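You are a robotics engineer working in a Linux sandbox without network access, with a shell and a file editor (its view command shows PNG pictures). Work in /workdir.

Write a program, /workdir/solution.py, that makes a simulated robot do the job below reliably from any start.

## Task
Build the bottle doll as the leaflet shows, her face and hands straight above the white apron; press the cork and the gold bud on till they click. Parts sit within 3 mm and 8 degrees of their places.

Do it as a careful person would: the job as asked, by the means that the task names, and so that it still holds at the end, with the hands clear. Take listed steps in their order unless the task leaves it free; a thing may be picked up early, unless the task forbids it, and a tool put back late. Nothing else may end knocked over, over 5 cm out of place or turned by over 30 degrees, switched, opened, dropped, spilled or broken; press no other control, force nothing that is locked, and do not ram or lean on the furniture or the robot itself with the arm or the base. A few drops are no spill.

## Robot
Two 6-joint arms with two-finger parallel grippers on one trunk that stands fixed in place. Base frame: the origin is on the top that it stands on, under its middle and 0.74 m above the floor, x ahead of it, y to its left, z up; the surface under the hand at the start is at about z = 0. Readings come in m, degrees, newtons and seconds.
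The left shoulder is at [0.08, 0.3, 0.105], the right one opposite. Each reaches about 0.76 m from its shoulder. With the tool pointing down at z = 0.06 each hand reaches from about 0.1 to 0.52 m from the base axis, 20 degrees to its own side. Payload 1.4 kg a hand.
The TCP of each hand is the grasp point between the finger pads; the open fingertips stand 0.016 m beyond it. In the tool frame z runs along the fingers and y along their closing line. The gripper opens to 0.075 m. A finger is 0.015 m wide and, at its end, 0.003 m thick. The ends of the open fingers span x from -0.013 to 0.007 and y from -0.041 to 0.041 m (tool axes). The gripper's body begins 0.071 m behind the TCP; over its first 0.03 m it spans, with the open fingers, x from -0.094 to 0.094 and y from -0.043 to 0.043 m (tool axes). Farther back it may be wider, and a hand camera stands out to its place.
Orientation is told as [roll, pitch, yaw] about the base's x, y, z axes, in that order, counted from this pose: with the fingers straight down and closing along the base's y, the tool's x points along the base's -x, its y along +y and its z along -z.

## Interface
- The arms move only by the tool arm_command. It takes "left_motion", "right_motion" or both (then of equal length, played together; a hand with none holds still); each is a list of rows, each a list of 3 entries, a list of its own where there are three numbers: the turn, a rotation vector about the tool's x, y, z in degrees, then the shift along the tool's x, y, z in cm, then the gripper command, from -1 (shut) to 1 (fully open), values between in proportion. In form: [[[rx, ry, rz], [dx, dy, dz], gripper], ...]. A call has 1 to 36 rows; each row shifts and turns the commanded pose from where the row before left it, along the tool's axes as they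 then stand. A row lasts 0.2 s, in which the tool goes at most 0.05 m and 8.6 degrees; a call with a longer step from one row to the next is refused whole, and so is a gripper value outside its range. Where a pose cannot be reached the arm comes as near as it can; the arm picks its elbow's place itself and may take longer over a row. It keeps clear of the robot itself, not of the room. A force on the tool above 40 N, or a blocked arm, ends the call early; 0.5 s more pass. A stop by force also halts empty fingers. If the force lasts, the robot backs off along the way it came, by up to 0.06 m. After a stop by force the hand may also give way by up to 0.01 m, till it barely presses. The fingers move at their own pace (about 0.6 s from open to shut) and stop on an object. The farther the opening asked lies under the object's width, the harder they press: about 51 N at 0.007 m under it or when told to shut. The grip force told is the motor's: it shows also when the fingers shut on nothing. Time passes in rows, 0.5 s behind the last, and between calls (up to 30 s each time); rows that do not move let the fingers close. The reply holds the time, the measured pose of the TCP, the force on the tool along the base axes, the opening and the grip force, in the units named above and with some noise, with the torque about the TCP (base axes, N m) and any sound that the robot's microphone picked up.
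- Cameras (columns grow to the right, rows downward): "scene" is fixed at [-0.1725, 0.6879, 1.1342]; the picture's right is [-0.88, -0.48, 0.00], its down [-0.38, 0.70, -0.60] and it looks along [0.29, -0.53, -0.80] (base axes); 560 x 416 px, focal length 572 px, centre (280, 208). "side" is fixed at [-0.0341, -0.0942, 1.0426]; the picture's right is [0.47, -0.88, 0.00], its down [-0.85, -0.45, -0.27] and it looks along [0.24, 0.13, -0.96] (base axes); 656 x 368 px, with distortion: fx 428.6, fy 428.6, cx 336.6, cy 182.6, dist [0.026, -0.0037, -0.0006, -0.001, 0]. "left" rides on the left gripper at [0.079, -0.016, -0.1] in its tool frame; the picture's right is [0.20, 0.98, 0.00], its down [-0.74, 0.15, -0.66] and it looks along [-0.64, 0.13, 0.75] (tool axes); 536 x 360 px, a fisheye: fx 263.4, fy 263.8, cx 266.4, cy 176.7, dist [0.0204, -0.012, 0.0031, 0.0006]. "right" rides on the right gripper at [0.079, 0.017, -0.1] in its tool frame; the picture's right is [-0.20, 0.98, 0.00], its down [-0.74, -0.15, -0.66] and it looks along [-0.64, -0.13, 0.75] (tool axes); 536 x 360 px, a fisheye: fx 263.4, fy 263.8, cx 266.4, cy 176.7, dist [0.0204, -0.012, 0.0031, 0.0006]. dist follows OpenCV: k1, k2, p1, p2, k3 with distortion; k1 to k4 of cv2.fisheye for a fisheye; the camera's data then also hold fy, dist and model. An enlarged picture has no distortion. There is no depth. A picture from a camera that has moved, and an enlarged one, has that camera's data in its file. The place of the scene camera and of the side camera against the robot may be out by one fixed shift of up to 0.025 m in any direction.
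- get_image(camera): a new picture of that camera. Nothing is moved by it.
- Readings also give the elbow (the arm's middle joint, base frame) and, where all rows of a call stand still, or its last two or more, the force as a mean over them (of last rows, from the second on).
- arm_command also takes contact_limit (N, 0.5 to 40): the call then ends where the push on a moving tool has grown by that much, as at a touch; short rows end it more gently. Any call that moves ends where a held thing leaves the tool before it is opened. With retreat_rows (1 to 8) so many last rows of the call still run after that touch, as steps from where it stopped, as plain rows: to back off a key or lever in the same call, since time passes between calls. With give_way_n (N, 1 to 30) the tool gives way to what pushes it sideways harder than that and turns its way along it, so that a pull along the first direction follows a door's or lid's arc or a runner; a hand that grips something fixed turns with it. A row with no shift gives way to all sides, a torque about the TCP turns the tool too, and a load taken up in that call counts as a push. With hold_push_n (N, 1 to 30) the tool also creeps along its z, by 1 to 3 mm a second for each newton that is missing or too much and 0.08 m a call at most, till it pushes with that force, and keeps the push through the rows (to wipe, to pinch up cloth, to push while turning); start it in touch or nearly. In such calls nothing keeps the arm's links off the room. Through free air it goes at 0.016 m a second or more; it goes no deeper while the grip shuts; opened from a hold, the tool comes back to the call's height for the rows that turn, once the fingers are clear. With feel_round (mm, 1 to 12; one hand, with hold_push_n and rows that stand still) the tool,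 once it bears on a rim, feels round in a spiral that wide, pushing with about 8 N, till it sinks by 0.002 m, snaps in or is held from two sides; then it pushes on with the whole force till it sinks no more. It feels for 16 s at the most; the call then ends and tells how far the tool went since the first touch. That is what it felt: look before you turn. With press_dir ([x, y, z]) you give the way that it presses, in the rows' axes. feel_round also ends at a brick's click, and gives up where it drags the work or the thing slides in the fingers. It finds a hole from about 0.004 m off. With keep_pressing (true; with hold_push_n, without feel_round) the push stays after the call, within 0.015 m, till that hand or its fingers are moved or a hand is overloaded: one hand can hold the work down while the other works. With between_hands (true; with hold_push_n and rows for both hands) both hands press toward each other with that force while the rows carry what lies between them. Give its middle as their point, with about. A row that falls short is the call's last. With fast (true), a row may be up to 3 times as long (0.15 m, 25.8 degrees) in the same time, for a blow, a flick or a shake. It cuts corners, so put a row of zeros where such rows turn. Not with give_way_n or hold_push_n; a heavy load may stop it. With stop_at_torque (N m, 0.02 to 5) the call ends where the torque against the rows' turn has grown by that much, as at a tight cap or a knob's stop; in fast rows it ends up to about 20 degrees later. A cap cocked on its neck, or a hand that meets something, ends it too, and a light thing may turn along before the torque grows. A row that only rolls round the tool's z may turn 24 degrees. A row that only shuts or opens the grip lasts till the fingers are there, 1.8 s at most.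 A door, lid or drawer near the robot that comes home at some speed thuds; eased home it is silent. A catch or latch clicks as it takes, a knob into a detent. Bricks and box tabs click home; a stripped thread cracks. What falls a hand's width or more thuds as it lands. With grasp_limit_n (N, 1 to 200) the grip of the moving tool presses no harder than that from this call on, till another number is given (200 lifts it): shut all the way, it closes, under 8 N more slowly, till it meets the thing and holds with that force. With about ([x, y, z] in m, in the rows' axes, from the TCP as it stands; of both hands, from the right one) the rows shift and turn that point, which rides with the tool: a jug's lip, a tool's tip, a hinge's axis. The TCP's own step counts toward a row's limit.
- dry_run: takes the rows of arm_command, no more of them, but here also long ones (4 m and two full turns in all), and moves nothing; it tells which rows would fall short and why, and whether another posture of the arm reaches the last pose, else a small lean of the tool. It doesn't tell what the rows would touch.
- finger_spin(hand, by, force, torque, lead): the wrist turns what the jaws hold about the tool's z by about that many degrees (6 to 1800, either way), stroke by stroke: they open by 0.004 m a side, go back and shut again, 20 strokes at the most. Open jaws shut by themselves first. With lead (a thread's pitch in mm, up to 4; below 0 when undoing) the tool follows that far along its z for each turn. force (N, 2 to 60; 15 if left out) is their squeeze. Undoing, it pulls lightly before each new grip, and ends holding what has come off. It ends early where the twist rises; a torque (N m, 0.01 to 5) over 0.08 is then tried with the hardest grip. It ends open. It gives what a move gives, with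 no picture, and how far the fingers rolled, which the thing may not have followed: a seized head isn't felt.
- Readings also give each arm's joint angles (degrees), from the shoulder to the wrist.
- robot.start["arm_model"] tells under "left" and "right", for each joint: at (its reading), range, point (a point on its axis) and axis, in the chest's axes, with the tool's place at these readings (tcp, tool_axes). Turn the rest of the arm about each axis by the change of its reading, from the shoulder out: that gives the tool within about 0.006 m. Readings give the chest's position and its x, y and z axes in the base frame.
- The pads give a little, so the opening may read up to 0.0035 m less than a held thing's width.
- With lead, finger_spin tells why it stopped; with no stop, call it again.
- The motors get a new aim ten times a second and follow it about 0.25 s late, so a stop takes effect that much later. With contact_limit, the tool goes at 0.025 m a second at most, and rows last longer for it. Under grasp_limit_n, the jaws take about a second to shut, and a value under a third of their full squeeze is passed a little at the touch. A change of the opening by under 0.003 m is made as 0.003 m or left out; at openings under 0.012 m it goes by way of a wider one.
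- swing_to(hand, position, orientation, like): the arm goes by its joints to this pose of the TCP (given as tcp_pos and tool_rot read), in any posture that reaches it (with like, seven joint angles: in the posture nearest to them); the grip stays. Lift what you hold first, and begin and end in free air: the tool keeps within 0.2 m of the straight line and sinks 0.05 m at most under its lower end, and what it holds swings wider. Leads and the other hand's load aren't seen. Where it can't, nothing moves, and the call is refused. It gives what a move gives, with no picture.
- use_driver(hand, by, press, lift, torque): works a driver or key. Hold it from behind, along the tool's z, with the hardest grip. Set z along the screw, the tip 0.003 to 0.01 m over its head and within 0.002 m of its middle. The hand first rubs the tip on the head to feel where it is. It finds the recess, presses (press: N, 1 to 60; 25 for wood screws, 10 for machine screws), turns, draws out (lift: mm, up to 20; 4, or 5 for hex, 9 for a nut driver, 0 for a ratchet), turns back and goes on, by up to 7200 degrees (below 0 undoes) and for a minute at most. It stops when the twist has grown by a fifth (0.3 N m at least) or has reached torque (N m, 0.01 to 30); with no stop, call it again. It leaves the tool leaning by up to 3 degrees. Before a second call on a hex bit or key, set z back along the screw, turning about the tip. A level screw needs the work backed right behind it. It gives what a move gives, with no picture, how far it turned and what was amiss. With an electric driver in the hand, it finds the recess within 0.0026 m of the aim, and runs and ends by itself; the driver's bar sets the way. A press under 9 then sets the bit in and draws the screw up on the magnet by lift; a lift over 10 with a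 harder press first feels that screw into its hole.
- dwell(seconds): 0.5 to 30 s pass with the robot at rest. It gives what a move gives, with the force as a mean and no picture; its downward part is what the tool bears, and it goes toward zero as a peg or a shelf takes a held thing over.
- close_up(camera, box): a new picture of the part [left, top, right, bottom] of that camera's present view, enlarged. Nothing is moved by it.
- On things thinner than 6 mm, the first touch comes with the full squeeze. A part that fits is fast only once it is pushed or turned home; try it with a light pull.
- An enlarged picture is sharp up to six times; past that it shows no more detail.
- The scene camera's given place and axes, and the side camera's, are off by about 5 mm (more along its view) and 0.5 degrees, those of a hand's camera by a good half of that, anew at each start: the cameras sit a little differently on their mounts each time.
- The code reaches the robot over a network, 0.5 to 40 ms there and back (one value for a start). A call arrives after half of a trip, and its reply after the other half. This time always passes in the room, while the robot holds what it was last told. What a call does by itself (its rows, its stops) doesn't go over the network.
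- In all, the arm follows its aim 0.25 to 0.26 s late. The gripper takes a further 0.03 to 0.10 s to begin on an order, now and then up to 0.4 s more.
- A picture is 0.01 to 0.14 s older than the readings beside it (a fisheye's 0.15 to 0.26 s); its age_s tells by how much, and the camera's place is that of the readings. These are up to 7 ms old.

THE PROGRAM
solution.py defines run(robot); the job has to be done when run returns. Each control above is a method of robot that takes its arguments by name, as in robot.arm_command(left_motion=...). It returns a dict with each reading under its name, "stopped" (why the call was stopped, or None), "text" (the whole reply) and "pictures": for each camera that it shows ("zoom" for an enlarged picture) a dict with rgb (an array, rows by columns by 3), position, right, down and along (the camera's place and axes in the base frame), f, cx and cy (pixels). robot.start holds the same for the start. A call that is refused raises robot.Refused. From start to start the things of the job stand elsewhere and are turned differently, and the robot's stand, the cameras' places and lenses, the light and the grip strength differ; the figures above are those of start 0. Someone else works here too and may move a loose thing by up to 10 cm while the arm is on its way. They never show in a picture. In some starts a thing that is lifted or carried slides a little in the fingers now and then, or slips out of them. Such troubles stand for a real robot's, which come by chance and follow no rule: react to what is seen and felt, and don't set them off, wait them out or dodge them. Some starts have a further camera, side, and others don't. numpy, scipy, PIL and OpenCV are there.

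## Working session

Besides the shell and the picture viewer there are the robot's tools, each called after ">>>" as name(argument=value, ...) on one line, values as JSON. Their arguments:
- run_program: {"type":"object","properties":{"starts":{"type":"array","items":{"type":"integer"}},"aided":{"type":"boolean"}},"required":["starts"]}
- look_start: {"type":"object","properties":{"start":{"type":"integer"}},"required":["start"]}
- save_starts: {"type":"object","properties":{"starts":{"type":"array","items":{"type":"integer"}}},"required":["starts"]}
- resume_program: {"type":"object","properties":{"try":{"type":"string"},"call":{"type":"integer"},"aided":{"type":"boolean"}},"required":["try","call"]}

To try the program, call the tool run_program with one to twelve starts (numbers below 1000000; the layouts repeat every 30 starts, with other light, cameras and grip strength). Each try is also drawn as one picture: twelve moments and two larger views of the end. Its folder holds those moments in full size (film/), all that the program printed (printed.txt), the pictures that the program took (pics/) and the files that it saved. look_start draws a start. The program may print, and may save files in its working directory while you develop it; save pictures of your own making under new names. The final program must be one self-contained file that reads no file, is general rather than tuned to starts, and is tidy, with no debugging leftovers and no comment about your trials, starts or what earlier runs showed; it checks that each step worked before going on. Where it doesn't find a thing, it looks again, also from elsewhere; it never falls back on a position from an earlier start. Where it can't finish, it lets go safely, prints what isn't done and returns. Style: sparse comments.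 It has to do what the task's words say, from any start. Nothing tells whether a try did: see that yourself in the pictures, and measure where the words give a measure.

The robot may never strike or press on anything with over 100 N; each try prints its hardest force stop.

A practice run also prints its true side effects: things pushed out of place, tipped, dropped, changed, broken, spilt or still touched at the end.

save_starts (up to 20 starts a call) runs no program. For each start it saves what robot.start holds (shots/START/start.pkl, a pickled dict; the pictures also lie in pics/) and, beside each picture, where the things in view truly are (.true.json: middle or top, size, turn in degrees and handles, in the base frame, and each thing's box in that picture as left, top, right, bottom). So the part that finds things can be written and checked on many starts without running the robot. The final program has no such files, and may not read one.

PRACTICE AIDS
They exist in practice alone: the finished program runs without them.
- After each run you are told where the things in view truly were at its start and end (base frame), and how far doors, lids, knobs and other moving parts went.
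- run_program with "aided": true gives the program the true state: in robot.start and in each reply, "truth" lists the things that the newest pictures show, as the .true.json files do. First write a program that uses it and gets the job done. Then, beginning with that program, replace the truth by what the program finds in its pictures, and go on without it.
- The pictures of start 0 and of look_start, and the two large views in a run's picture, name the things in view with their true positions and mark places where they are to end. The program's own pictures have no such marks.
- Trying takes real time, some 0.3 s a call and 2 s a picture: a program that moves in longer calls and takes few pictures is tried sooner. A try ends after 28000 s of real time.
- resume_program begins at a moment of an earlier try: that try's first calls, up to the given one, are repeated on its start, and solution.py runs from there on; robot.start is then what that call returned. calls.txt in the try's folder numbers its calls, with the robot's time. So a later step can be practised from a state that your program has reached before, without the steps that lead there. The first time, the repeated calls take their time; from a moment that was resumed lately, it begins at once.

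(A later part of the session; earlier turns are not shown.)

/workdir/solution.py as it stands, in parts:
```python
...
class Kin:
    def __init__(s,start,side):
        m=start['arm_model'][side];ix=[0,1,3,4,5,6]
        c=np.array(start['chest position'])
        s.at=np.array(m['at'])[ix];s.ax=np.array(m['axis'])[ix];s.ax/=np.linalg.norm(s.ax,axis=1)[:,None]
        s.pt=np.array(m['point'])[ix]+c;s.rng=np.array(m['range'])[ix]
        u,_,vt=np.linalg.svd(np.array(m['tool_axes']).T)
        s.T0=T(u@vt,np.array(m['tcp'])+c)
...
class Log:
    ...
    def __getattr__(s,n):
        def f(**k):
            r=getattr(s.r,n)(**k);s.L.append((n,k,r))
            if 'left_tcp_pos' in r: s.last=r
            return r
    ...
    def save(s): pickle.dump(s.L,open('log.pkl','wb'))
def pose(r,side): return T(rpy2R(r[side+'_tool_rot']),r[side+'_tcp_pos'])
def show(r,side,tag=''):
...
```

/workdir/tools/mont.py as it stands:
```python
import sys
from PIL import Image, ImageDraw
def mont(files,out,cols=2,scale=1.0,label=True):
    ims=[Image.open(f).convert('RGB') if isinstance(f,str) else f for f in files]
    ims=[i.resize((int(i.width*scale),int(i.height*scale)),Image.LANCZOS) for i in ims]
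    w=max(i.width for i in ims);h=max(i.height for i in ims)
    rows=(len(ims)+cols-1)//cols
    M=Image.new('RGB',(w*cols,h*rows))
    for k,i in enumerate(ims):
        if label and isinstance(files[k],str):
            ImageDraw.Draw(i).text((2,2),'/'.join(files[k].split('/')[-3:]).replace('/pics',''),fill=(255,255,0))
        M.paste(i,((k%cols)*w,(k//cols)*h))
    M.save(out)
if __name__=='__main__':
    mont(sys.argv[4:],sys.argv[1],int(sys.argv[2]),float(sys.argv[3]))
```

View /tmp/a.png

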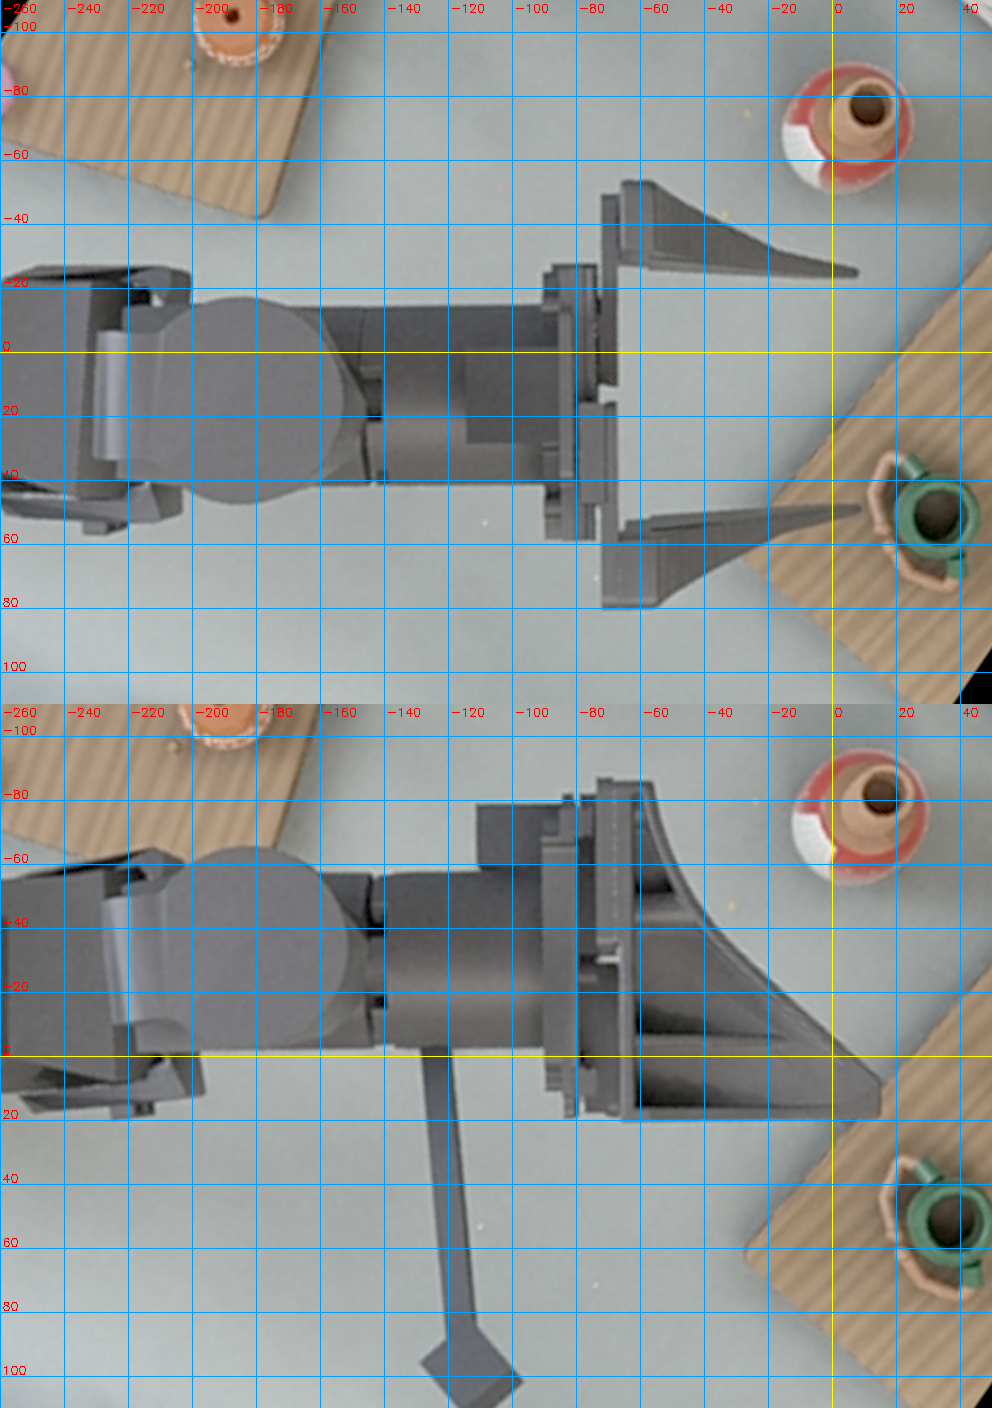

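```bash
cd /workdir; mkdir -p src; cat > src/a_geom.py <<'E'
import cv2
import numpy as np
from scipy.spatial.transform import Rotation

# Lengths are in mm and angles in radians, except where the robot is spoken to.
DEG = np.pi / 180
EX, EY, EZ = np.eye(3)
DOWN = np.diag([-1.0, 1.0, -1.0])
SIDE = {"left": 1, "right": -1}


def rot(v):
    return Rotation.from_rotvec(np.asarray(v, float)).as_matrix()


def rotvec(R):
    return Rotation.from_matrix(R).as_rotvec()


def rotz(a):
    return rot(np.multiply.outer(a, EZ))


def unit(v):
    v = np.asarray(v, float)
    return v / (np.linalg.norm(v, axis=-1, keepdims=True) + 1e-12)


def norm(v):
    return np.linalg.norm(v, axis=-1)


def wrap(a):
    return (a + np.pi) % (2 * np.pi) - np.pi


def pose(R=np.eye(3), p=(0, 0, 0)):
    R, p = np.asarray(R, float), np.asarray(p, float)
    T = np.zeros(np.broadcast_shapes(R.shape[:-2], p.shape[:-1]) + (4, 4))
    T[..., :3, :3], T[..., :3, 3], T[..., 3, 3] = R, p, 1
    return T


def inv(T):
    Rt = np.swapaxes(T[..., :3, :3], -1, -2)
    return pose(Rt, -np.einsum("...ij,...j->...i", Rt, T[..., :3, 3]))


def apply(T, X):
    """Points X (n, 3) moved by one pose or by a stack of poses."""
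    return np.asarray(X, float) @ np.swapaxes(T[..., :3, :3], -1, -2) + T[..., None, :3, 3]


def shifted(T, d):
    return pose(T[..., :3, :3], T[..., :3, 3] + d)


def twist(v):
    return pose(rot(v[..., 3:]), v[..., :3])


def untwist(T):
    return np.concatenate([T[..., :3, 3], rotvec(T[..., :3, :3])], -1)


def swing(a, b):
    """The shortest rotation that takes direction a to direction b."""
    a, b = unit(a), unit(b)
    axis = np.cross(a, b) + 1e-9 * np.cross(a, [0.6, 0.64, 0.48])
    return rot(unit(axis) * np.arctan2(norm(np.cross(a, b)), np.sum(a * b, -1))[..., None])


def tilt_of(T):
    return np.arccos(np.clip(T[..., 2, 2], -1, 1))


def tool_rot(heading, lean, bank=0.0):
    """Fingers down, leaning toward the heading with the camera underneath, then banked about tool x."""
    return rotz(heading) @ rot(np.multiply.outer(-lean, EY)) @ DOWN @ rot(np.multiply.outer(bank, EX))


def grid(*axes):
    return [g.ravel() for g in np.meshgrid(*axes, indexing="ij")]


def blend(A, B, s):
    w = rotvec(A[:3, :3].T @ B[:3, :3])
    return pose(A[:3, :3] @ rot(np.outer(s, w)), A[:3, 3] + np.outer(s, B[:3, 3] - A[:3, 3]))


# ---------------------------------------------------------------- arm kinematics

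UPPER_ARM, FOREARM, FOREARM_BEND, WRIST = 264.0, 252.24, 13.76 * DEG, 74.0
WRIST_TO_TCP = np.array([44.0, 0.0, 166.3])
JOINT_LOW = np.array([-140, -88, 2, -88, -88, -118]) * DEG
JOINT_HIGH = np.array([140, 118, 175, 88, 88, 118]) * DEG


def forward(q, side, chain=False):
    """Tool pose at joint angles q; with chain also each joint's axis and a point on it."""
    q = np.asarray(q, float)
    a, b, c, d, e, f = np.moveaxis(q, -1, 0)
    out = np.stack([np.cos(a), np.sin(a), 0 * a], -1)
    across = np.cross(EZ, out)

    def link(angle):
        return np.sin(angle)[..., None] * out + np.cos(angle)[..., None] * EZ

    foot = np.array([60.0, 300.0 * SIDE[side], 105.1]) + 0 * out
    shoulder = foot + 20 * out
    elbow = shoulder + UPPER_ARM * link(b)
    knuckle = elbow + FOREARM * link(b + c - FOREARM_BEND)
    wrist = knuckle + WRIST * link(b + c + d)
    z = np.cos(e)[..., None] * link(b + c + d) + np.sin(e)[..., None] * across
    x0 = link(b + c + d + np.pi / 2)
    x = np.cos(f)[..., None] * x0 + np.sin(f)[..., None] * np.cross(z, x0)
    R = np.stack([x, np.cross(z, x), z], -1)
    T = pose(R, wrist + R @ WRIST_TO_TCP)
    if not chain:
        return T
    axes = np.stack([EZ + 0 * out, across, across, across, -x0, z], -2)
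    return T, axes, np.stack([foot, shoulder, elbow, knuckle, wrist, wrist], -2)


def inverse(T, side):
    """Joint angles for tool poses, and how far each posture is from the nearest joint limit."""
    x, z = T[..., :3, 0], T[..., :3, 2]
    w = T[..., :3, 3] - T[..., :3, :3] @ WRIST_TO_TCP - [60.0, 300.0 * SIDE[side], 105.1]
    a = np.arctan2(w[..., 1], w[..., 0])
    out = np.stack([np.cos(a), np.sin(a), 0 * a], -1)
    pitch = np.arctan2(np.sum(z * out, -1), z[..., 2]) % (2 * np.pi)
    r = np.hypot(w[..., 0], w[..., 1]) - 20 - WRIST * np.sin(pitch)
    h = w[..., 2] - WRIST * np.cos(pitch)
    cos = (r * r + h * h - UPPER_ARM ** 2 - FOREARM ** 2) / (2 * UPPER_ARM * FOREARM)
    bend = np.arccos(np.clip(cos, -1, 1))
    b = np.arctan2(r, h) - np.arctan2(FOREARM * np.sin(bend), UPPER_ARM + FOREARM * np.cos(bend))
    c = bend + FOREARM_BEND
    e = np.arcsin(np.clip(np.sum(z * np.cross(EZ, out), -1), -1, 1))
    x0 = np.cos(pitch)[..., None] * out - np.sin(pitch)[..., None] * EZ
    f = np.arctan2(np.sum(x * np.cross(z, x0), -1), np.sum(x * x0, -1))
    q = np.stack([a, b, c, pitch - b - c, e, f], -1)
    slack = np.minimum(q - JOINT_LOW, JOINT_HIGH - q).min(-1)
    return q, np.minimum(np.minimum(slack, bend - 20 * DEG), 0.5 * (76 * DEG - np.abs(e)))


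def read_pose(reply, side):
    R = Rotation.from_euler("xyz", reply[side + "_tool_rot"], degrees=True).as_matrix() @ DOWN
    return pose(R, 1000 * np.array(reply[side + "_tcp_pos"]))


# ---------------------------------------------------------------- cameras

class Picture:
    """One picture with its lens; told is the camera pose that came with it."""

    def __init__(self, data, camera):
        self.camera, self.rgb = camera, data["rgb"]
        self.f = np.array([data["f"], data.get("fy", data["f"])], float)
        self.c = np.array([data["cx"], data["cy"]], float) - 0.5
        self.model, self.k = data.get("model"), data.get("dist")
        self.size = np.array(self.rgb.shape[1::-1])
        u, _, vt = np.linalg.svd(np.c_[data["right"], data["down"], data["along"]])
        self.told = pose(u @ vt, 1000 * np.array(data["position"]))

    def project(self, X):
        z, k = X[..., 2:], self.k
        if self.model == "fisheye":
            r = norm(X[..., :2])[..., None] + 1e-9
            t = np.minimum(np.arctan2(r, z), 1.6)
            s = t * (1 + k[0] * t ** 2 + k[1] * t ** 4 + k[2] * t ** 6 + k[3] * t ** 8) / r
            return X[..., :2] * s * self.f + self.c
        xy = X[..., :2] / np.maximum(z, 1e-3)
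        if k is not None:
            r2 = np.minimum(np.sum(xy * xy, -1, keepdims=True), 2)
            xy = xy * (1 + k[0] * r2 + k[1] * r2 ** 2)
        return xy * self.f + self.c

    def rays(self, uv):
        xy = (np.asarray(uv, float) - self.c) / self.f
        d, k = norm(xy)[..., None] + 1e-9, self.k
        t = d
        if self.model == "fisheye":
            for _ in range(6):
                t = d / (1 + k[0] * t ** 2 + k[1] * t ** 4 + k[2] * t ** 6 + k[3] * t ** 8)
            return np.concatenate([xy / d * np.sin(t), np.cos(t)], -1)
        if k is not None:
            for _ in range(6):
                t = d / (1 + k[0] * t ** 2 + k[1] * t ** 4)
        return unit(np.concatenate([xy / d * t, np.ones_like(t)], -1))

    def holds(self, uv, border=0):
        return ((uv >= border) & (uv <= self.size - 1 - border)).all(-1)
E
cat > dev/exp.py <<'E'
import pickle,time
np.set_printoptions(precision=2,suppress=True,linewidth=200)
class Log:
    def __init__(s,robot):
        s.r=robot;s.start=robot.start;s.Refused=robot.Refused;s.L=[('start',{},robot.start)];s.last=robot.start;s.f=open('notes.txt','w')
    def __getattr__(s,n):
        def f(**k):
            r=getattr(s.r,n)(**k);s.L.append((n,k,r))
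            if 'left_tcp_pos' in r: s.last=r
            return r
        return f
    def say(s,*a): print(*a,file=s.f,flush=True)
    def save(s): pickle.dump(s.L,open('log.pkl','wb'))
def rows_of(A,path,g):
    rows=[]
    for B in path:
        d=inv(A)@B;rows.append([(rotvec(d[:3,:3])/DEG).tolist(),(d[:3,3]/10).tolist(),float(g)]);A=B
    return rows
class Arm0:
    def __init__(s,R,side):
        s.R=R;s.side=side;s.C=read_pose(R.start,side);s.g=1;s.P=Picture(R.start['pictures'][side],side);s.X=inv(s.C)@s.P.told
    def send(s,path,still=1,**k):
        rows=rows_of(s.C,list(path)+[path[-1]]*still,s.g);s.C=path[-1]
        for i in range(0,len(rows),36):
            r=s.R.arm_command(**{s.side+'_motion':rows[i:i+36]},**k)
            bad=[(x,r[x]) for x in r if 'out of reach' in x]
            if r['stopped'] or bad:
                s.R.say('!!',r['stopped'],bad);s.C=read_pose(r,s.side);break
        return r
    def line(s,B,still=1,step=25,**k):
        d=untwist(inv(s.C)@B);n=int(max(norm(d[:3])/step,norm(d[3:])/(6*DEG)))+1
        return s.send(blend(s.C,B,np.arange(1,n+1)/n),still,**k)
    def goto(s,B,still=1):
        q0=inverse(s.C,s.side)[0];q1,sl=inverse(B,s.side);assert sl>0
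        P=forward(q0+np.outer(np.linspace(0,1,50),q1-q0),s.side);d=untwist(inv(P[:-1])@P[1:])
        n=int(49*max(norm(d[:,:3]).max()/40,norm(d[:,3:]).max()/(8*DEG)))+1
        return s.send(forward(q0+np.outer(np.arange(1,n+1)/n,q1-q0),s.side),still)
    def now(s): return read_pose(s.R.last,s.side)
    def zoom(s,X,h,tag=''):
        u=s.P.project(apply(inv(s.now()@s.X),[X]))[0];u=np.clip(u,h,s.P.size-h)
        r=s.R.close_up(camera=s.side,box=[int(u[0]-h),int(u[1]-h),int(u[0]+h),int(u[1]+h)]);s.R.L[-1][1]['tag']=tag
        return r
def run(robot):
    R=Log(robot)
    try: go(R)
    finally: R.save()
E
cat > dev/e4.py <<'E'
def go(R):
    arms={s:Arm0(R,s) for s in('left','right')}
    tr={t['name']:t for t in R.start['truth'] if 'size' in t}
    for s,a in arms.items():
        a.line(pose(tool_rot(0,10*DEG),[390,300*SIDE[s],170]))
        a.goto(pose(tool_rot(0,30*DEG),[330,380*SIDE[s],250]))
    x=tr['dress bottle']['centre'][0]
    if abs(x-0.311)<0.002: jobs=(('left',['yarn sash','bodice','pearl necklace','long-stemmed cork','dress bottle']),('right',['dress bottle']))
    elif abs(x-0.432)<0.002: jobs=(('right',['doll head','yarn pad','large water pot','small water pot','gold bud']),)
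    else: jobs=(('right',['doll head','yarn pad','large water pot','small water pot','gold bud']),('left',['bodice','long-stemmed cork']))
    for s,names in jobs:
        a=arms[s];sg=SIDE[s]
        for n in names:
            c=1000*np.array(tr[n]['centre']);az0=np.arctan2(c[1]-300*sg,c[0]-60)
            big=tr[n]['size'][2]>0.1;dist=250 if big else 190;prev=[]
            for daz,el in((0,70),(-90,25),(0,20),(90,25)):
                da,e=grid(np.arange(-120,121,10)*DEG,np.arange(15,80,5)*DEG)
                Rt=tool_rot(az0+da,np.pi/2-e-27*DEG);ray=Rt@a.X[:3,:3]@[0,-0.24,0.97]
                B=pose(Rt,c-ray*dist-Rt@a.X[:3,3]);up=B.copy();up[:,2,3]=np.maximum(up[:,2,3],190 if s=='left' or big else 120)
                P=apply(B,[[0,40,16],[0,-40,16],[90,0,-110],[40,0,-110],[0,0,0],[-50,60,-50],[-50,-60,-50]])
                ok=(inverse(B,s)[1]>3*DEG)&(inverse(up,s)[1]>2*DEG)&(P[...,2].min(1)>75)&(norm(P[:,2,:2]-[60,300*sg])>140)&(P[...,0].max(1)<530)
                for o in('dress bottle','long-stemmed cork'):
                    if o in tr: ok&=((norm(P[...,:2]-1000*np.array(tr[o]['centre'][:2]))>50)|(P[...,2]>155)).all(1)
                if not ok.any(): continue
                i=np.argmin(np.where(ok,abs(da/DEG-daz)+3*abs(e/DEG-el),1e9))
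                if i in prev: continue
                prev.append(i)
                a.goto(up[i],0);a.line(B[i])
                a.zoom(c,95 if big else 70 if n=='bodice' else 56,n)
                if big:
                    a.zoom(c+[0,0,40],52,n);a.zoom(c-[0,0,40],52,n)
                a.line(up[i],0)
        a.goto(pose(tool_rot(0,30*DEG),[330,400*sg,250]))
E
cat src/a_geom.py dev/exp.py dev/e4.py > solution.py; cat > /tmp/t.py <<'E'
exec(open('src/a_geom.py').read())
import pickle
L=pickle.load(open('runs/005_start10/log.pkl','rb'))
E=[]
for n,k,r in L:
    if 'left_tcp_pos' in r:
        for s in SIDE:
            T=read_pose(r,s);q,sl=inverse(T,s);qr=np.array(r[s+'_joint angles'])[[0,1,3,4,5,6]]
            qr[4]-=90;qr*=[-SIDE[s],1,1,1,SIDE[s],-SIDE[s]]
            E.append(np.r_[q/DEG-qr,np.abs(forward(q,s)-T).max()])
print(np.abs(E).max(0))
q=np.array([.3,.2,1.2,.5,.3,.4]);T,A,P=forward(q,'left',True)
for i in range(6):
    T2=forward(q+1e-5*np.eye(6)[i],'left');print(np.abs(rotvec(T2[:3,:3]@T[:3,:3].T)/1e-5-A[i]).max().round(4),np.abs((T2-T)[:3,3]/1e-5-np.cross(A[i],T[:3,3]-P[i])).max().round(3))
E
python3 /tmp/t.py
```

```text
[1.49528545e-01 1.35082867e-01 2.29279601e-01 1.52579876e-01
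 1.30782980e-01 1.28958699e-01 2.27373675e-13]
0.0 0.002
0.0 0.002
0.0 0.002
0.0 0.001
0.0 0.001
0.0 0.0
```

>>> run_program(starts=[14,27,2], aided=true)

```text
start 14: the program ran to its end; ended at 89 s after 94 calls; force stops 0; side effects: none; picture: runs/007_start14/film.png
truly, at the start (base frame, m): dress bottle middle [0.311, 0.071, 0.065], turned 132.0 degrees; yarn sash middle [0.305, 0.387, 0.023], turned 101.0 degrees; bodice middle [0.337, 0.304, 0.032], turned -54.0 degrees; pearl necklace middle [0.398, 0.405, 0.023], turned 101.0 degrees; doll head middle [0.5, -0.095, 0.036], turned -4.0 degrees; yarn pad middle [0.472, -0.2, 0.022], turned 58.0 degrees; large water pot middle [0.478, -0.267, 0.032], turned 125.0 degrees; small water pot middle [0.373, -0.144, 0.029], turned -6.0 degrees; long-stemmed cork middle [0.45, 0.323, 0.066], turned 101.0 degrees; gold bud middle [0.39, -0.182, 0.029], turned 84.0 degrees; bodice board middle [0.377, 0.355, 0.009], turned -79.0 degrees; bead board middle [0.395, -0.182, 0.014], turned -96.0 degrees; doll leaflet middle [0.654, 0.069, 0.133], turned -94.0 degrees; yellow t-shirt middle [0.583, 0.669, 0.032], its own corners (two of the hem, then the upper outer ends) [[0.504, 0.665, 0.001], [0.576, 0.673, 0.001], [0.632, 0.571, 0.001], [0.528, 0.746, 0.001]], the middle of its top edge [0.667, 0.646, 0.005], 21% lying open
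truly, at the end (base frame, m): dress bottle middle [0.311, 0.071, 0.065], turned 132.0 degrees; yarn sash middle [0.305, 0.387, 0.023], turned 101.0 degrees; bodice middle [0.337, 0.304, 0.032], turned -54.0 degrees; pearl necklace middle [0.398, 0.405, 0.023], turned 101.0 degrees; doll head middle [0.5, -0.095, 0.036], turned -4.0 degrees; yarn pad middle [0.472, -0.2, 0.022], turned 58.0 degrees; large water pot middle [0.478, -0.267, 0.032], turned 125.0 degrees; small water pot middle [0.373, -0.144, 0.029], turned -6.0 degrees; long-stemmed cork middle [0.45, 0.323, 0.066], turned 101.0 degrees; gold bud middle [0.39, -0.182, 0.029], turned 84.0 degrees; bodice board middle [0.377, 0.355, 0.009], turned -79.0 degrees; bead board middle [0.395, -0.182, 0.014], turned -96.0 degrees; yellow t-shirt middle [0.583, 0.669, 0.032], its own corners (two of the hem, then the upper outer ends) [[0.504, 0.665, 0.001], [0.576, 0.673, 0.001], [0.632, 0.571, 0.001], [0.528, 0.746, 0.001]], the middle of its top edge [0.667, 0.646, 0.005], 21% lying open

start 27: the program ran to its end; ended at 68 s after 53 calls; force stops 0; side effects: none; picture: runs/007_start27/film.png
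truly, at the start (base frame, m): dress bottle middle [0.432, -0.085, 0.065], turned 126.0 degrees; yarn sash middle [0.309, 0.192, 0.023], turned 86.0 degrees; bodice middle [0.319, 0.105, 0.032], turned -69.0 degrees; pearl necklace middle [0.404, 0.186, 0.023], turned 86.0 degrees; doll head middle [0.323, -0.375, 0.036], turned 121.0 degrees; yarn pad middle [0.491, -0.248, 0.004], turned 78.0 degrees; large water pot middle [0.555, -0.369, 0.018], turned 162.0 degrees; small water pot middle [0.359, -0.266, 0.029], turned 25.0 degrees; long-stemmed cork middle [0.432, 0.094, 0.066], turned 86.0 degrees; gold bud middle [0.37, -0.347, 0.029], turned 114.0 degrees; bead board middle [0.374, -0.345, 0.014], turned -66.0 degrees; bodice board middle [0.371, 0.143, 0.009], turned -94.0 degrees; yellow t-shirt middle [0.583, 0.469, 0.032], its own corners (two of the hem, then the upper outer ends) [[0.504, 0.465, 0.001], [0.576, 0.473, 0.001], [0.632, 0.371, 0.001], [0.528, 0.546, 0.001]], the middle of its top edge [0.667, 0.446, 0.005], 21% lying open; doll leaflet middle [0.651, -0.104, 0.133], turned -88.0 degrees
truly, at the end (base frame, m): dress bottle middle [0.432, -0.085, 0.065], turned 126.0 degrees; yarn sash middle [0.309, 0.192, 0.023], turned 86.0 degrees; bodice middle [0.319, 0.105, 0.032], turned -69.0 degrees; pearl necklace middle [0.404, 0.186, 0.023], turned 86.0 degrees; doll head middle [0.323, -0.375, 0.036], turned 121.0 degrees; yarn pad middle [0.491, -0.248, 0.004], turned 78.0 degrees; large water pot middle [0.555, -0.369, 0.018], turned 162.0 degrees; small water pot middle [0.359, -0.266, 0.029], turned 25.0 degrees; long-stemmed cork middle [0.432, 0.094, 0.066], turned 86.0 degrees; gold bud middle [0.37, -0.347, 0.029], turned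 114.0 degrees; bead board middle [0.374, -0.345, 0.014], turned -66.0 degrees; bodice board middle [0.371, 0.143, 0.009], turned -94.0 degrees; yellow t-shirt middle [0.583, 0.469, 0.032], its own corners (two of the hem, then the upper outer ends) [[0.504, 0.465, 0.001], [0.576, 0.473, 0.001], [0.632, 0.371, 0.001], [0.528, 0.546, 0.001]], the middle of its top edge [0.667, 0.446, 0.005], 21% lying open

start 2: the program ran to its end; ended at 104 s after 90 calls; force stops 0; side effects: none; picture: runs/007_start2/film.png
truly, at the start (base frame, m): dress bottle middle [0.445, -0.004, 0.065], turned 41.0 degrees; yarn sash middle [0.35, 0.228, 0.023], turned 90.0 degrees; bodice middle [0.366, 0.142, 0.032], turned -65.0 degrees; pearl necklace middle [0.445, 0.228, 0.023], turned 90.0 degrees; doll head middle [0.336, -0.3, 0.037], turned -15.0 degrees; yarn pad middle [0.407, -0.38, 0.022], turned -61.0 degrees; large water pot middle [0.533, -0.395, 0.017], turned 17.0 degrees; small water pot middle [0.54, -0.352, 0.014], turned -118.0 degrees; long-stemmed cork middle [0.48, 0.138, 0.066], turned 90.0 degrees; gold bud middle [0.392, -0.335, 0.029], turned 86.0 degrees; bead board middle [0.397, -0.335, 0.014], turned -94.0 degrees; bodice board middle [0.415, 0.183, 0.009], turned -90.0 degrees; yellow t-shirt middle [0.583, 0.519, 0.032], its own corners (two of the hem, then the upper outer ends) [[0.504, 0.515, 0.001], [0.576, 0.523, 0.001], [0.632, 0.421, 0.001], [0.528, 0.596, 0.001]], the middle of its top edge [0.667, 0.496, 0.005], 21% lying open; doll leaflet middle [0.653, -0.05, 0.133], turned -89.0 degrees
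truly, at the end (base frame, m): dress bottle middle [0.445, -0.004, 0.065], turned 41.0 degrees; yarn sash middle [0.35, 0.228, 0.023], turned 90.0 degrees; bodice middle [0.366, 0.142, 0.032], turned -65.0 degrees; pearl necklace middle [0.445, 0.228, 0.023], turned 90.0 degrees; doll head middle [0.336, -0.3, 0.037], turned -15.0 degrees; yarn pad middle [0.407, -0.38, 0.022], turned -61.0 degrees; large water pot middle [0.533, -0.395, 0.017], turned 17.0 degrees; small water pot middle [0.54, -0.352, 0.014], turned -118.0 degrees; long-stemmed cork middle [0.48, 0.138, 0.066], turned 90.0 degrees; gold bud middle [0.392, -0.335, 0.029], turned 86.0 degrees; bead board middle [0.397, -0.335, 0.014], turned -94.0 degrees; bodice board middle [0.415, 0.183, 0.009], turned -90.0 degrees; yellow t-shirt middle [0.583, 0.519, 0.032], its own corners (two of the hem, then the upper outer ends) [[0.504, 0.515, 0.001], [0.576, 0.523, 0.001], [0.632, 0.421, 0.001], [0.528, 0.596, 0.001]], the middle of its top edge [0.667, 0.496, 0.005], 21% lying open
```

```bash
cd /workdir; cat runs/007*/notes.txt; for d in runs/007*; do ls $d/pics/*zoom.png | wc -l; done; python3 tools/mont.py /tmp/a.png 7 0.5 runs/007_start14/pics/*zoom.png;python3 tools/mont.py /tmp/b.png 8 0.45 runs/007_start27/pics/*zoom.png runs/007_start2/pics/*zoom.png
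```

```text
40
27
12
```

View /tmp/a.png

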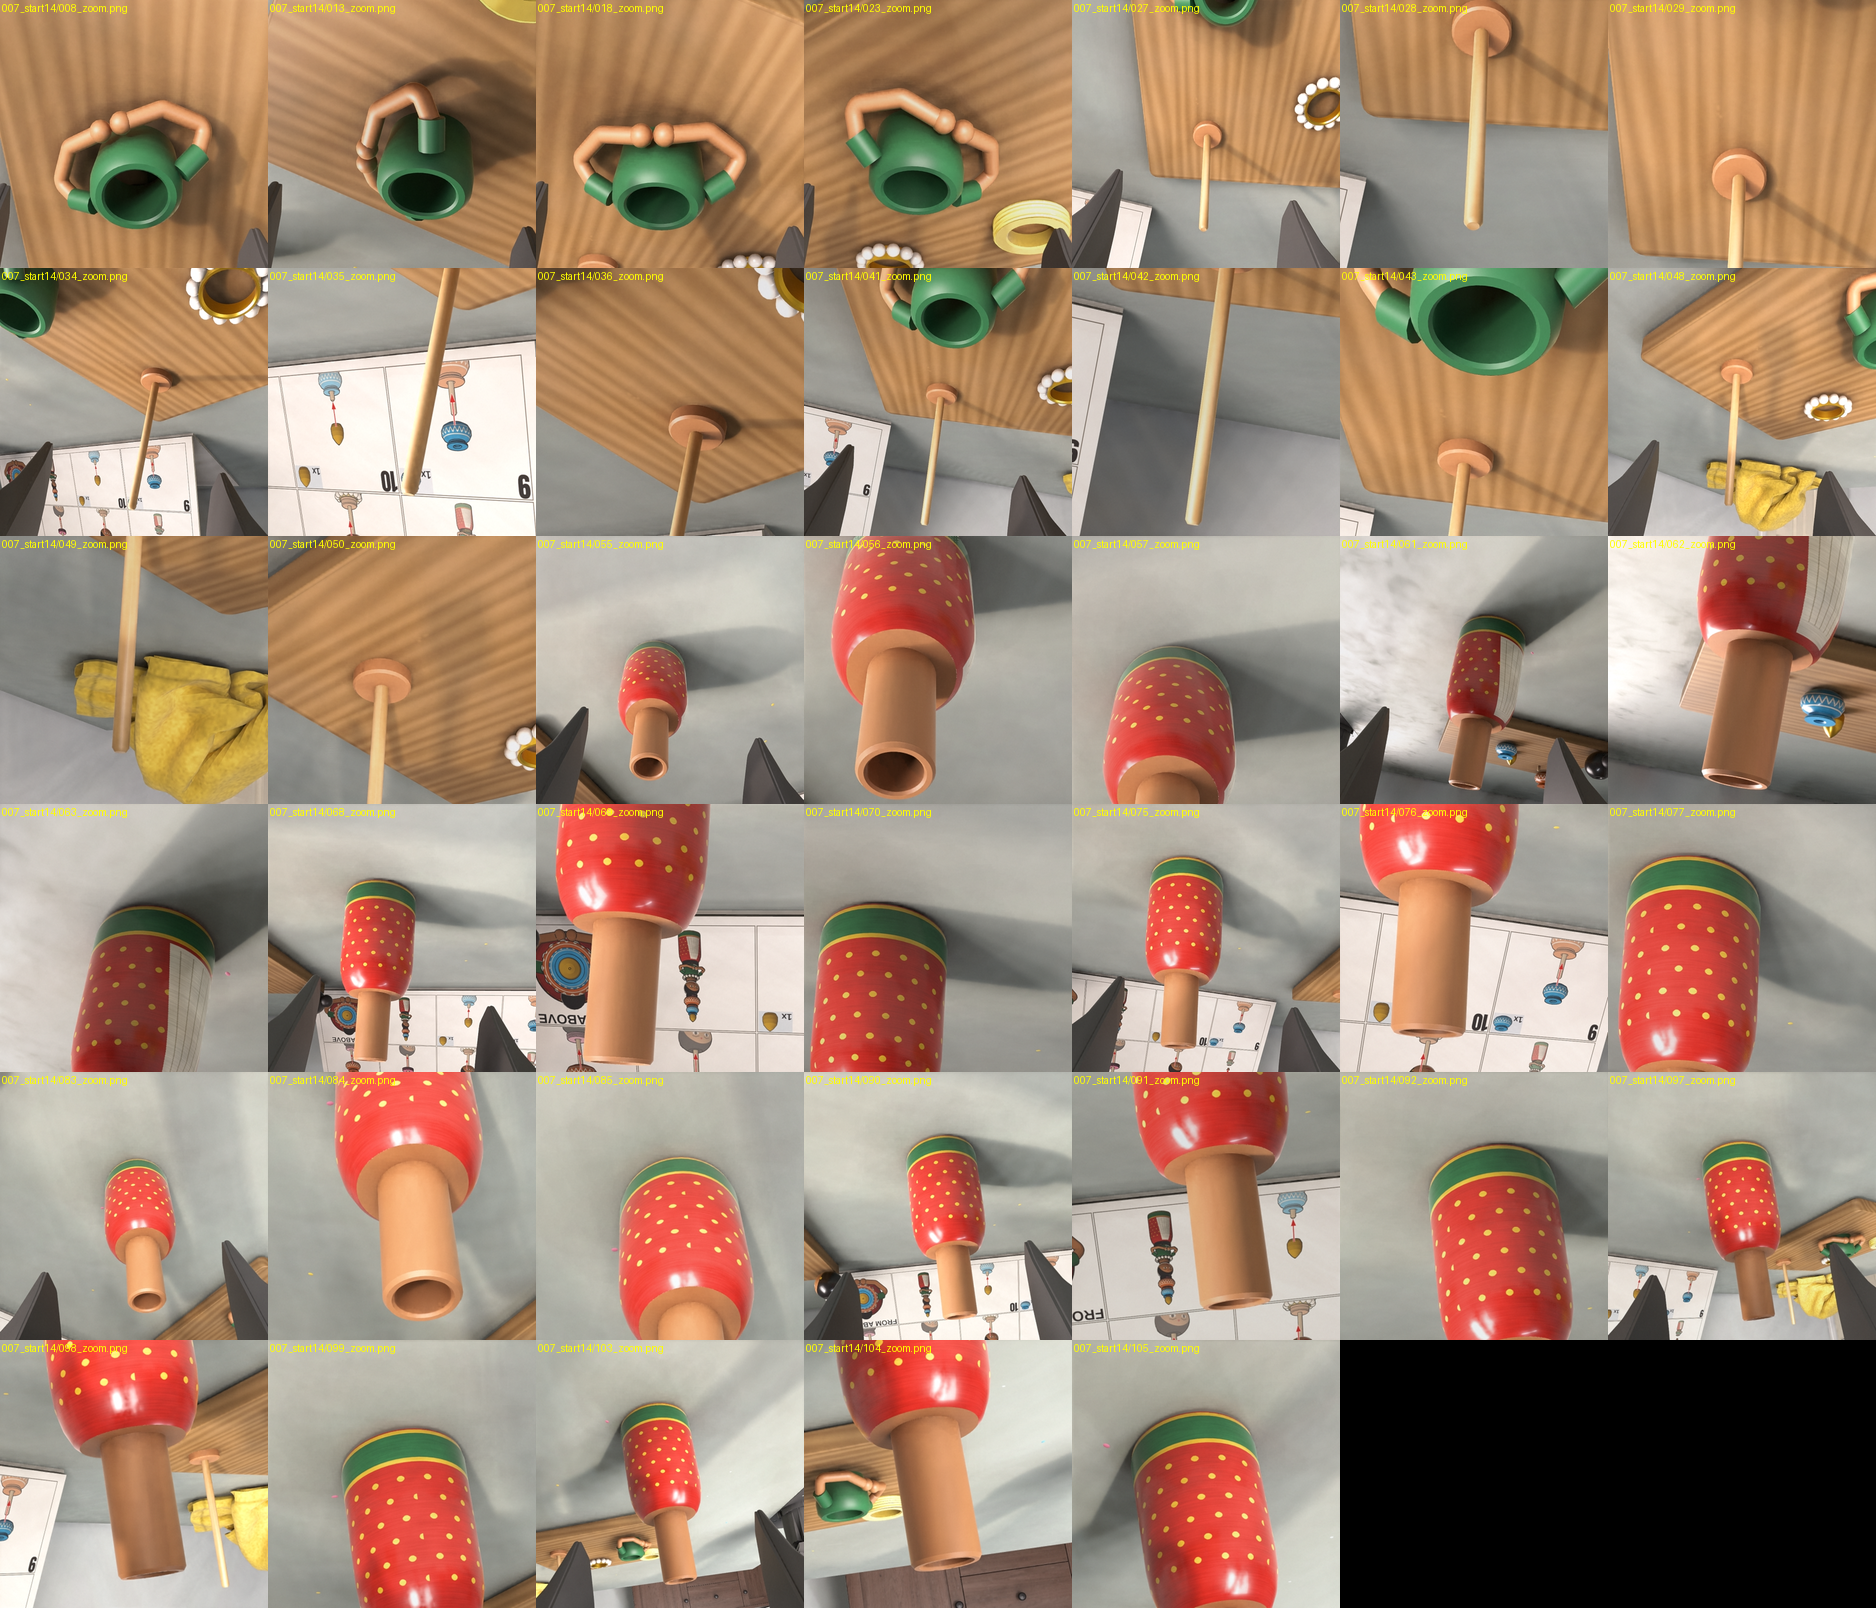

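```bash
cd /workdir; python3 tools/mont.py /tmp/b.png 7 0.45 runs/007_start27/pics/*zoom.png $(ls runs/007_start2/pics/*zoom.png | head -16)
```

```text
(no output)
```

View /tmp/b.png

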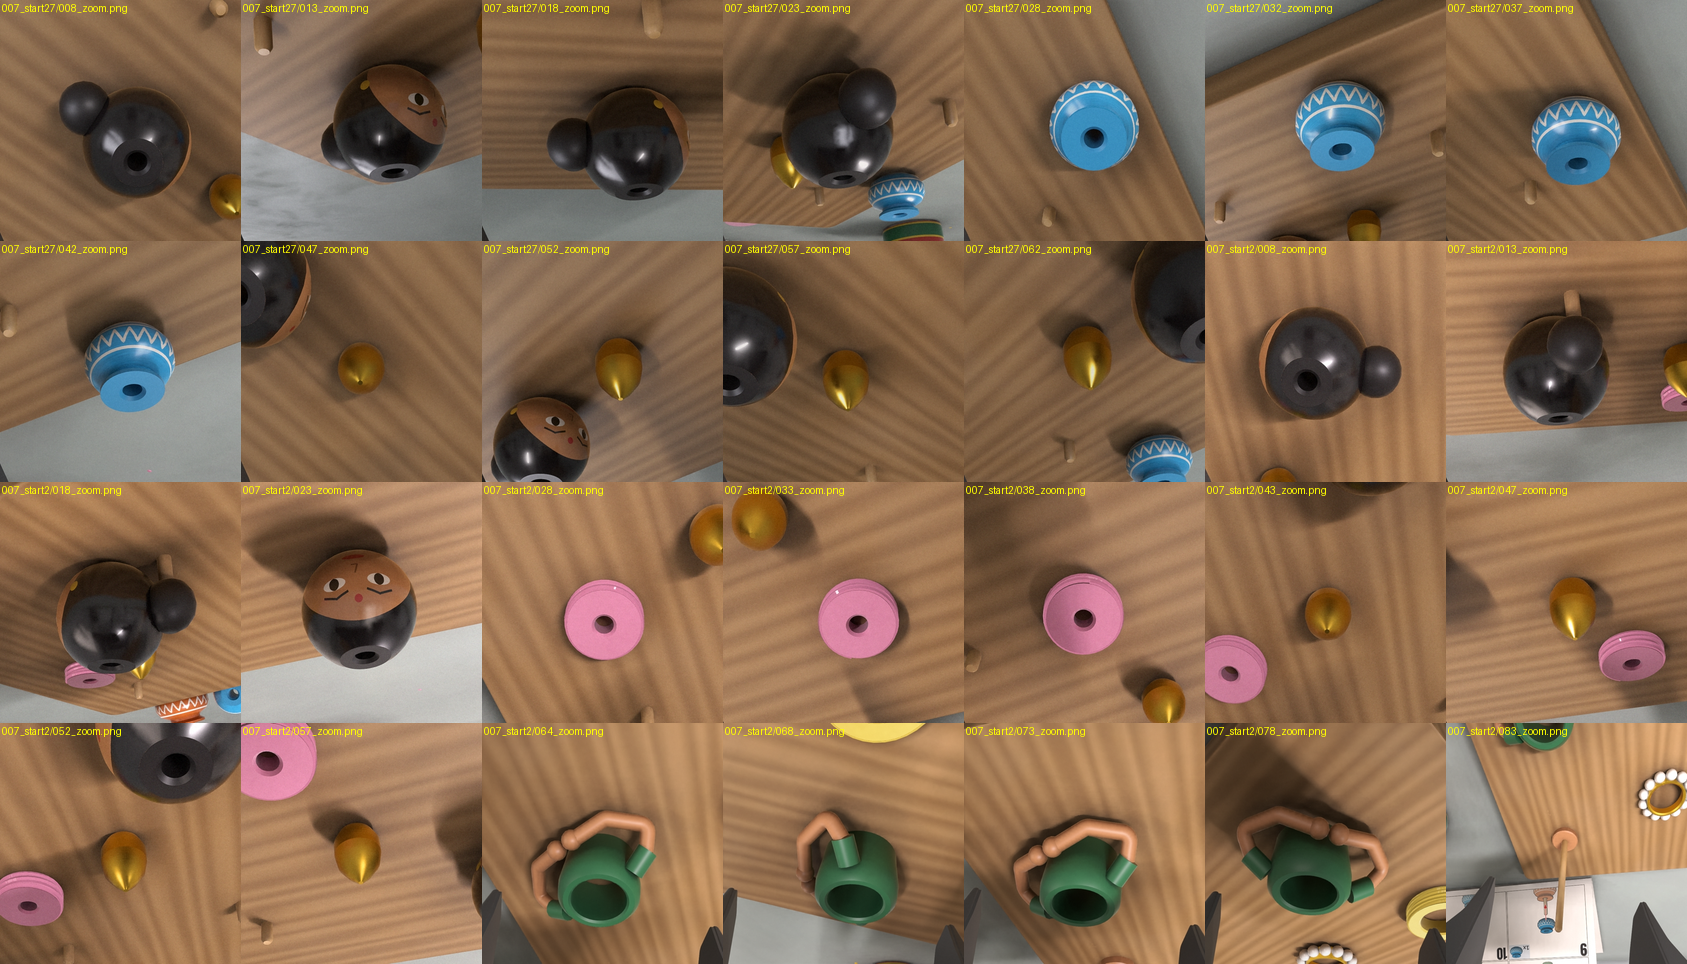

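```bash
cd /workdir; cat > /tmp/t.py <<'E'
import cv2,numpy as np
fs=['006_start8/pics/019','007_start27/pics/032','007_start2/pics/047','007_start14/pics/008','007_start14/pics/018','007_start14/pics/013','007_start14/pics/028','006_start8/pics/009']
ims=[cv2.imread(f'runs/{f}_zoom.png')[::-1,::-1] for f in fs]
cr=[(90,90),(80,140),(0,130),(100,50),(100,30),(60,60),(90,0),(60,110)]
o=[]
for im,(x,y) in zip(ims,cr):
    o.append(cv2.resize(np.ascontiguousarray(im[y:y+360,x:x+360]),None,fx=1.25,fy=1.25,interpolation=cv2.INTER_CUBIC))
cv2.imwrite('/tmp/a.png',np.vstack([np.hstack(o[:4]),np.hstack(o[4:])]))
E
python3 /tmp/t.py
```

```text
(no output)
```

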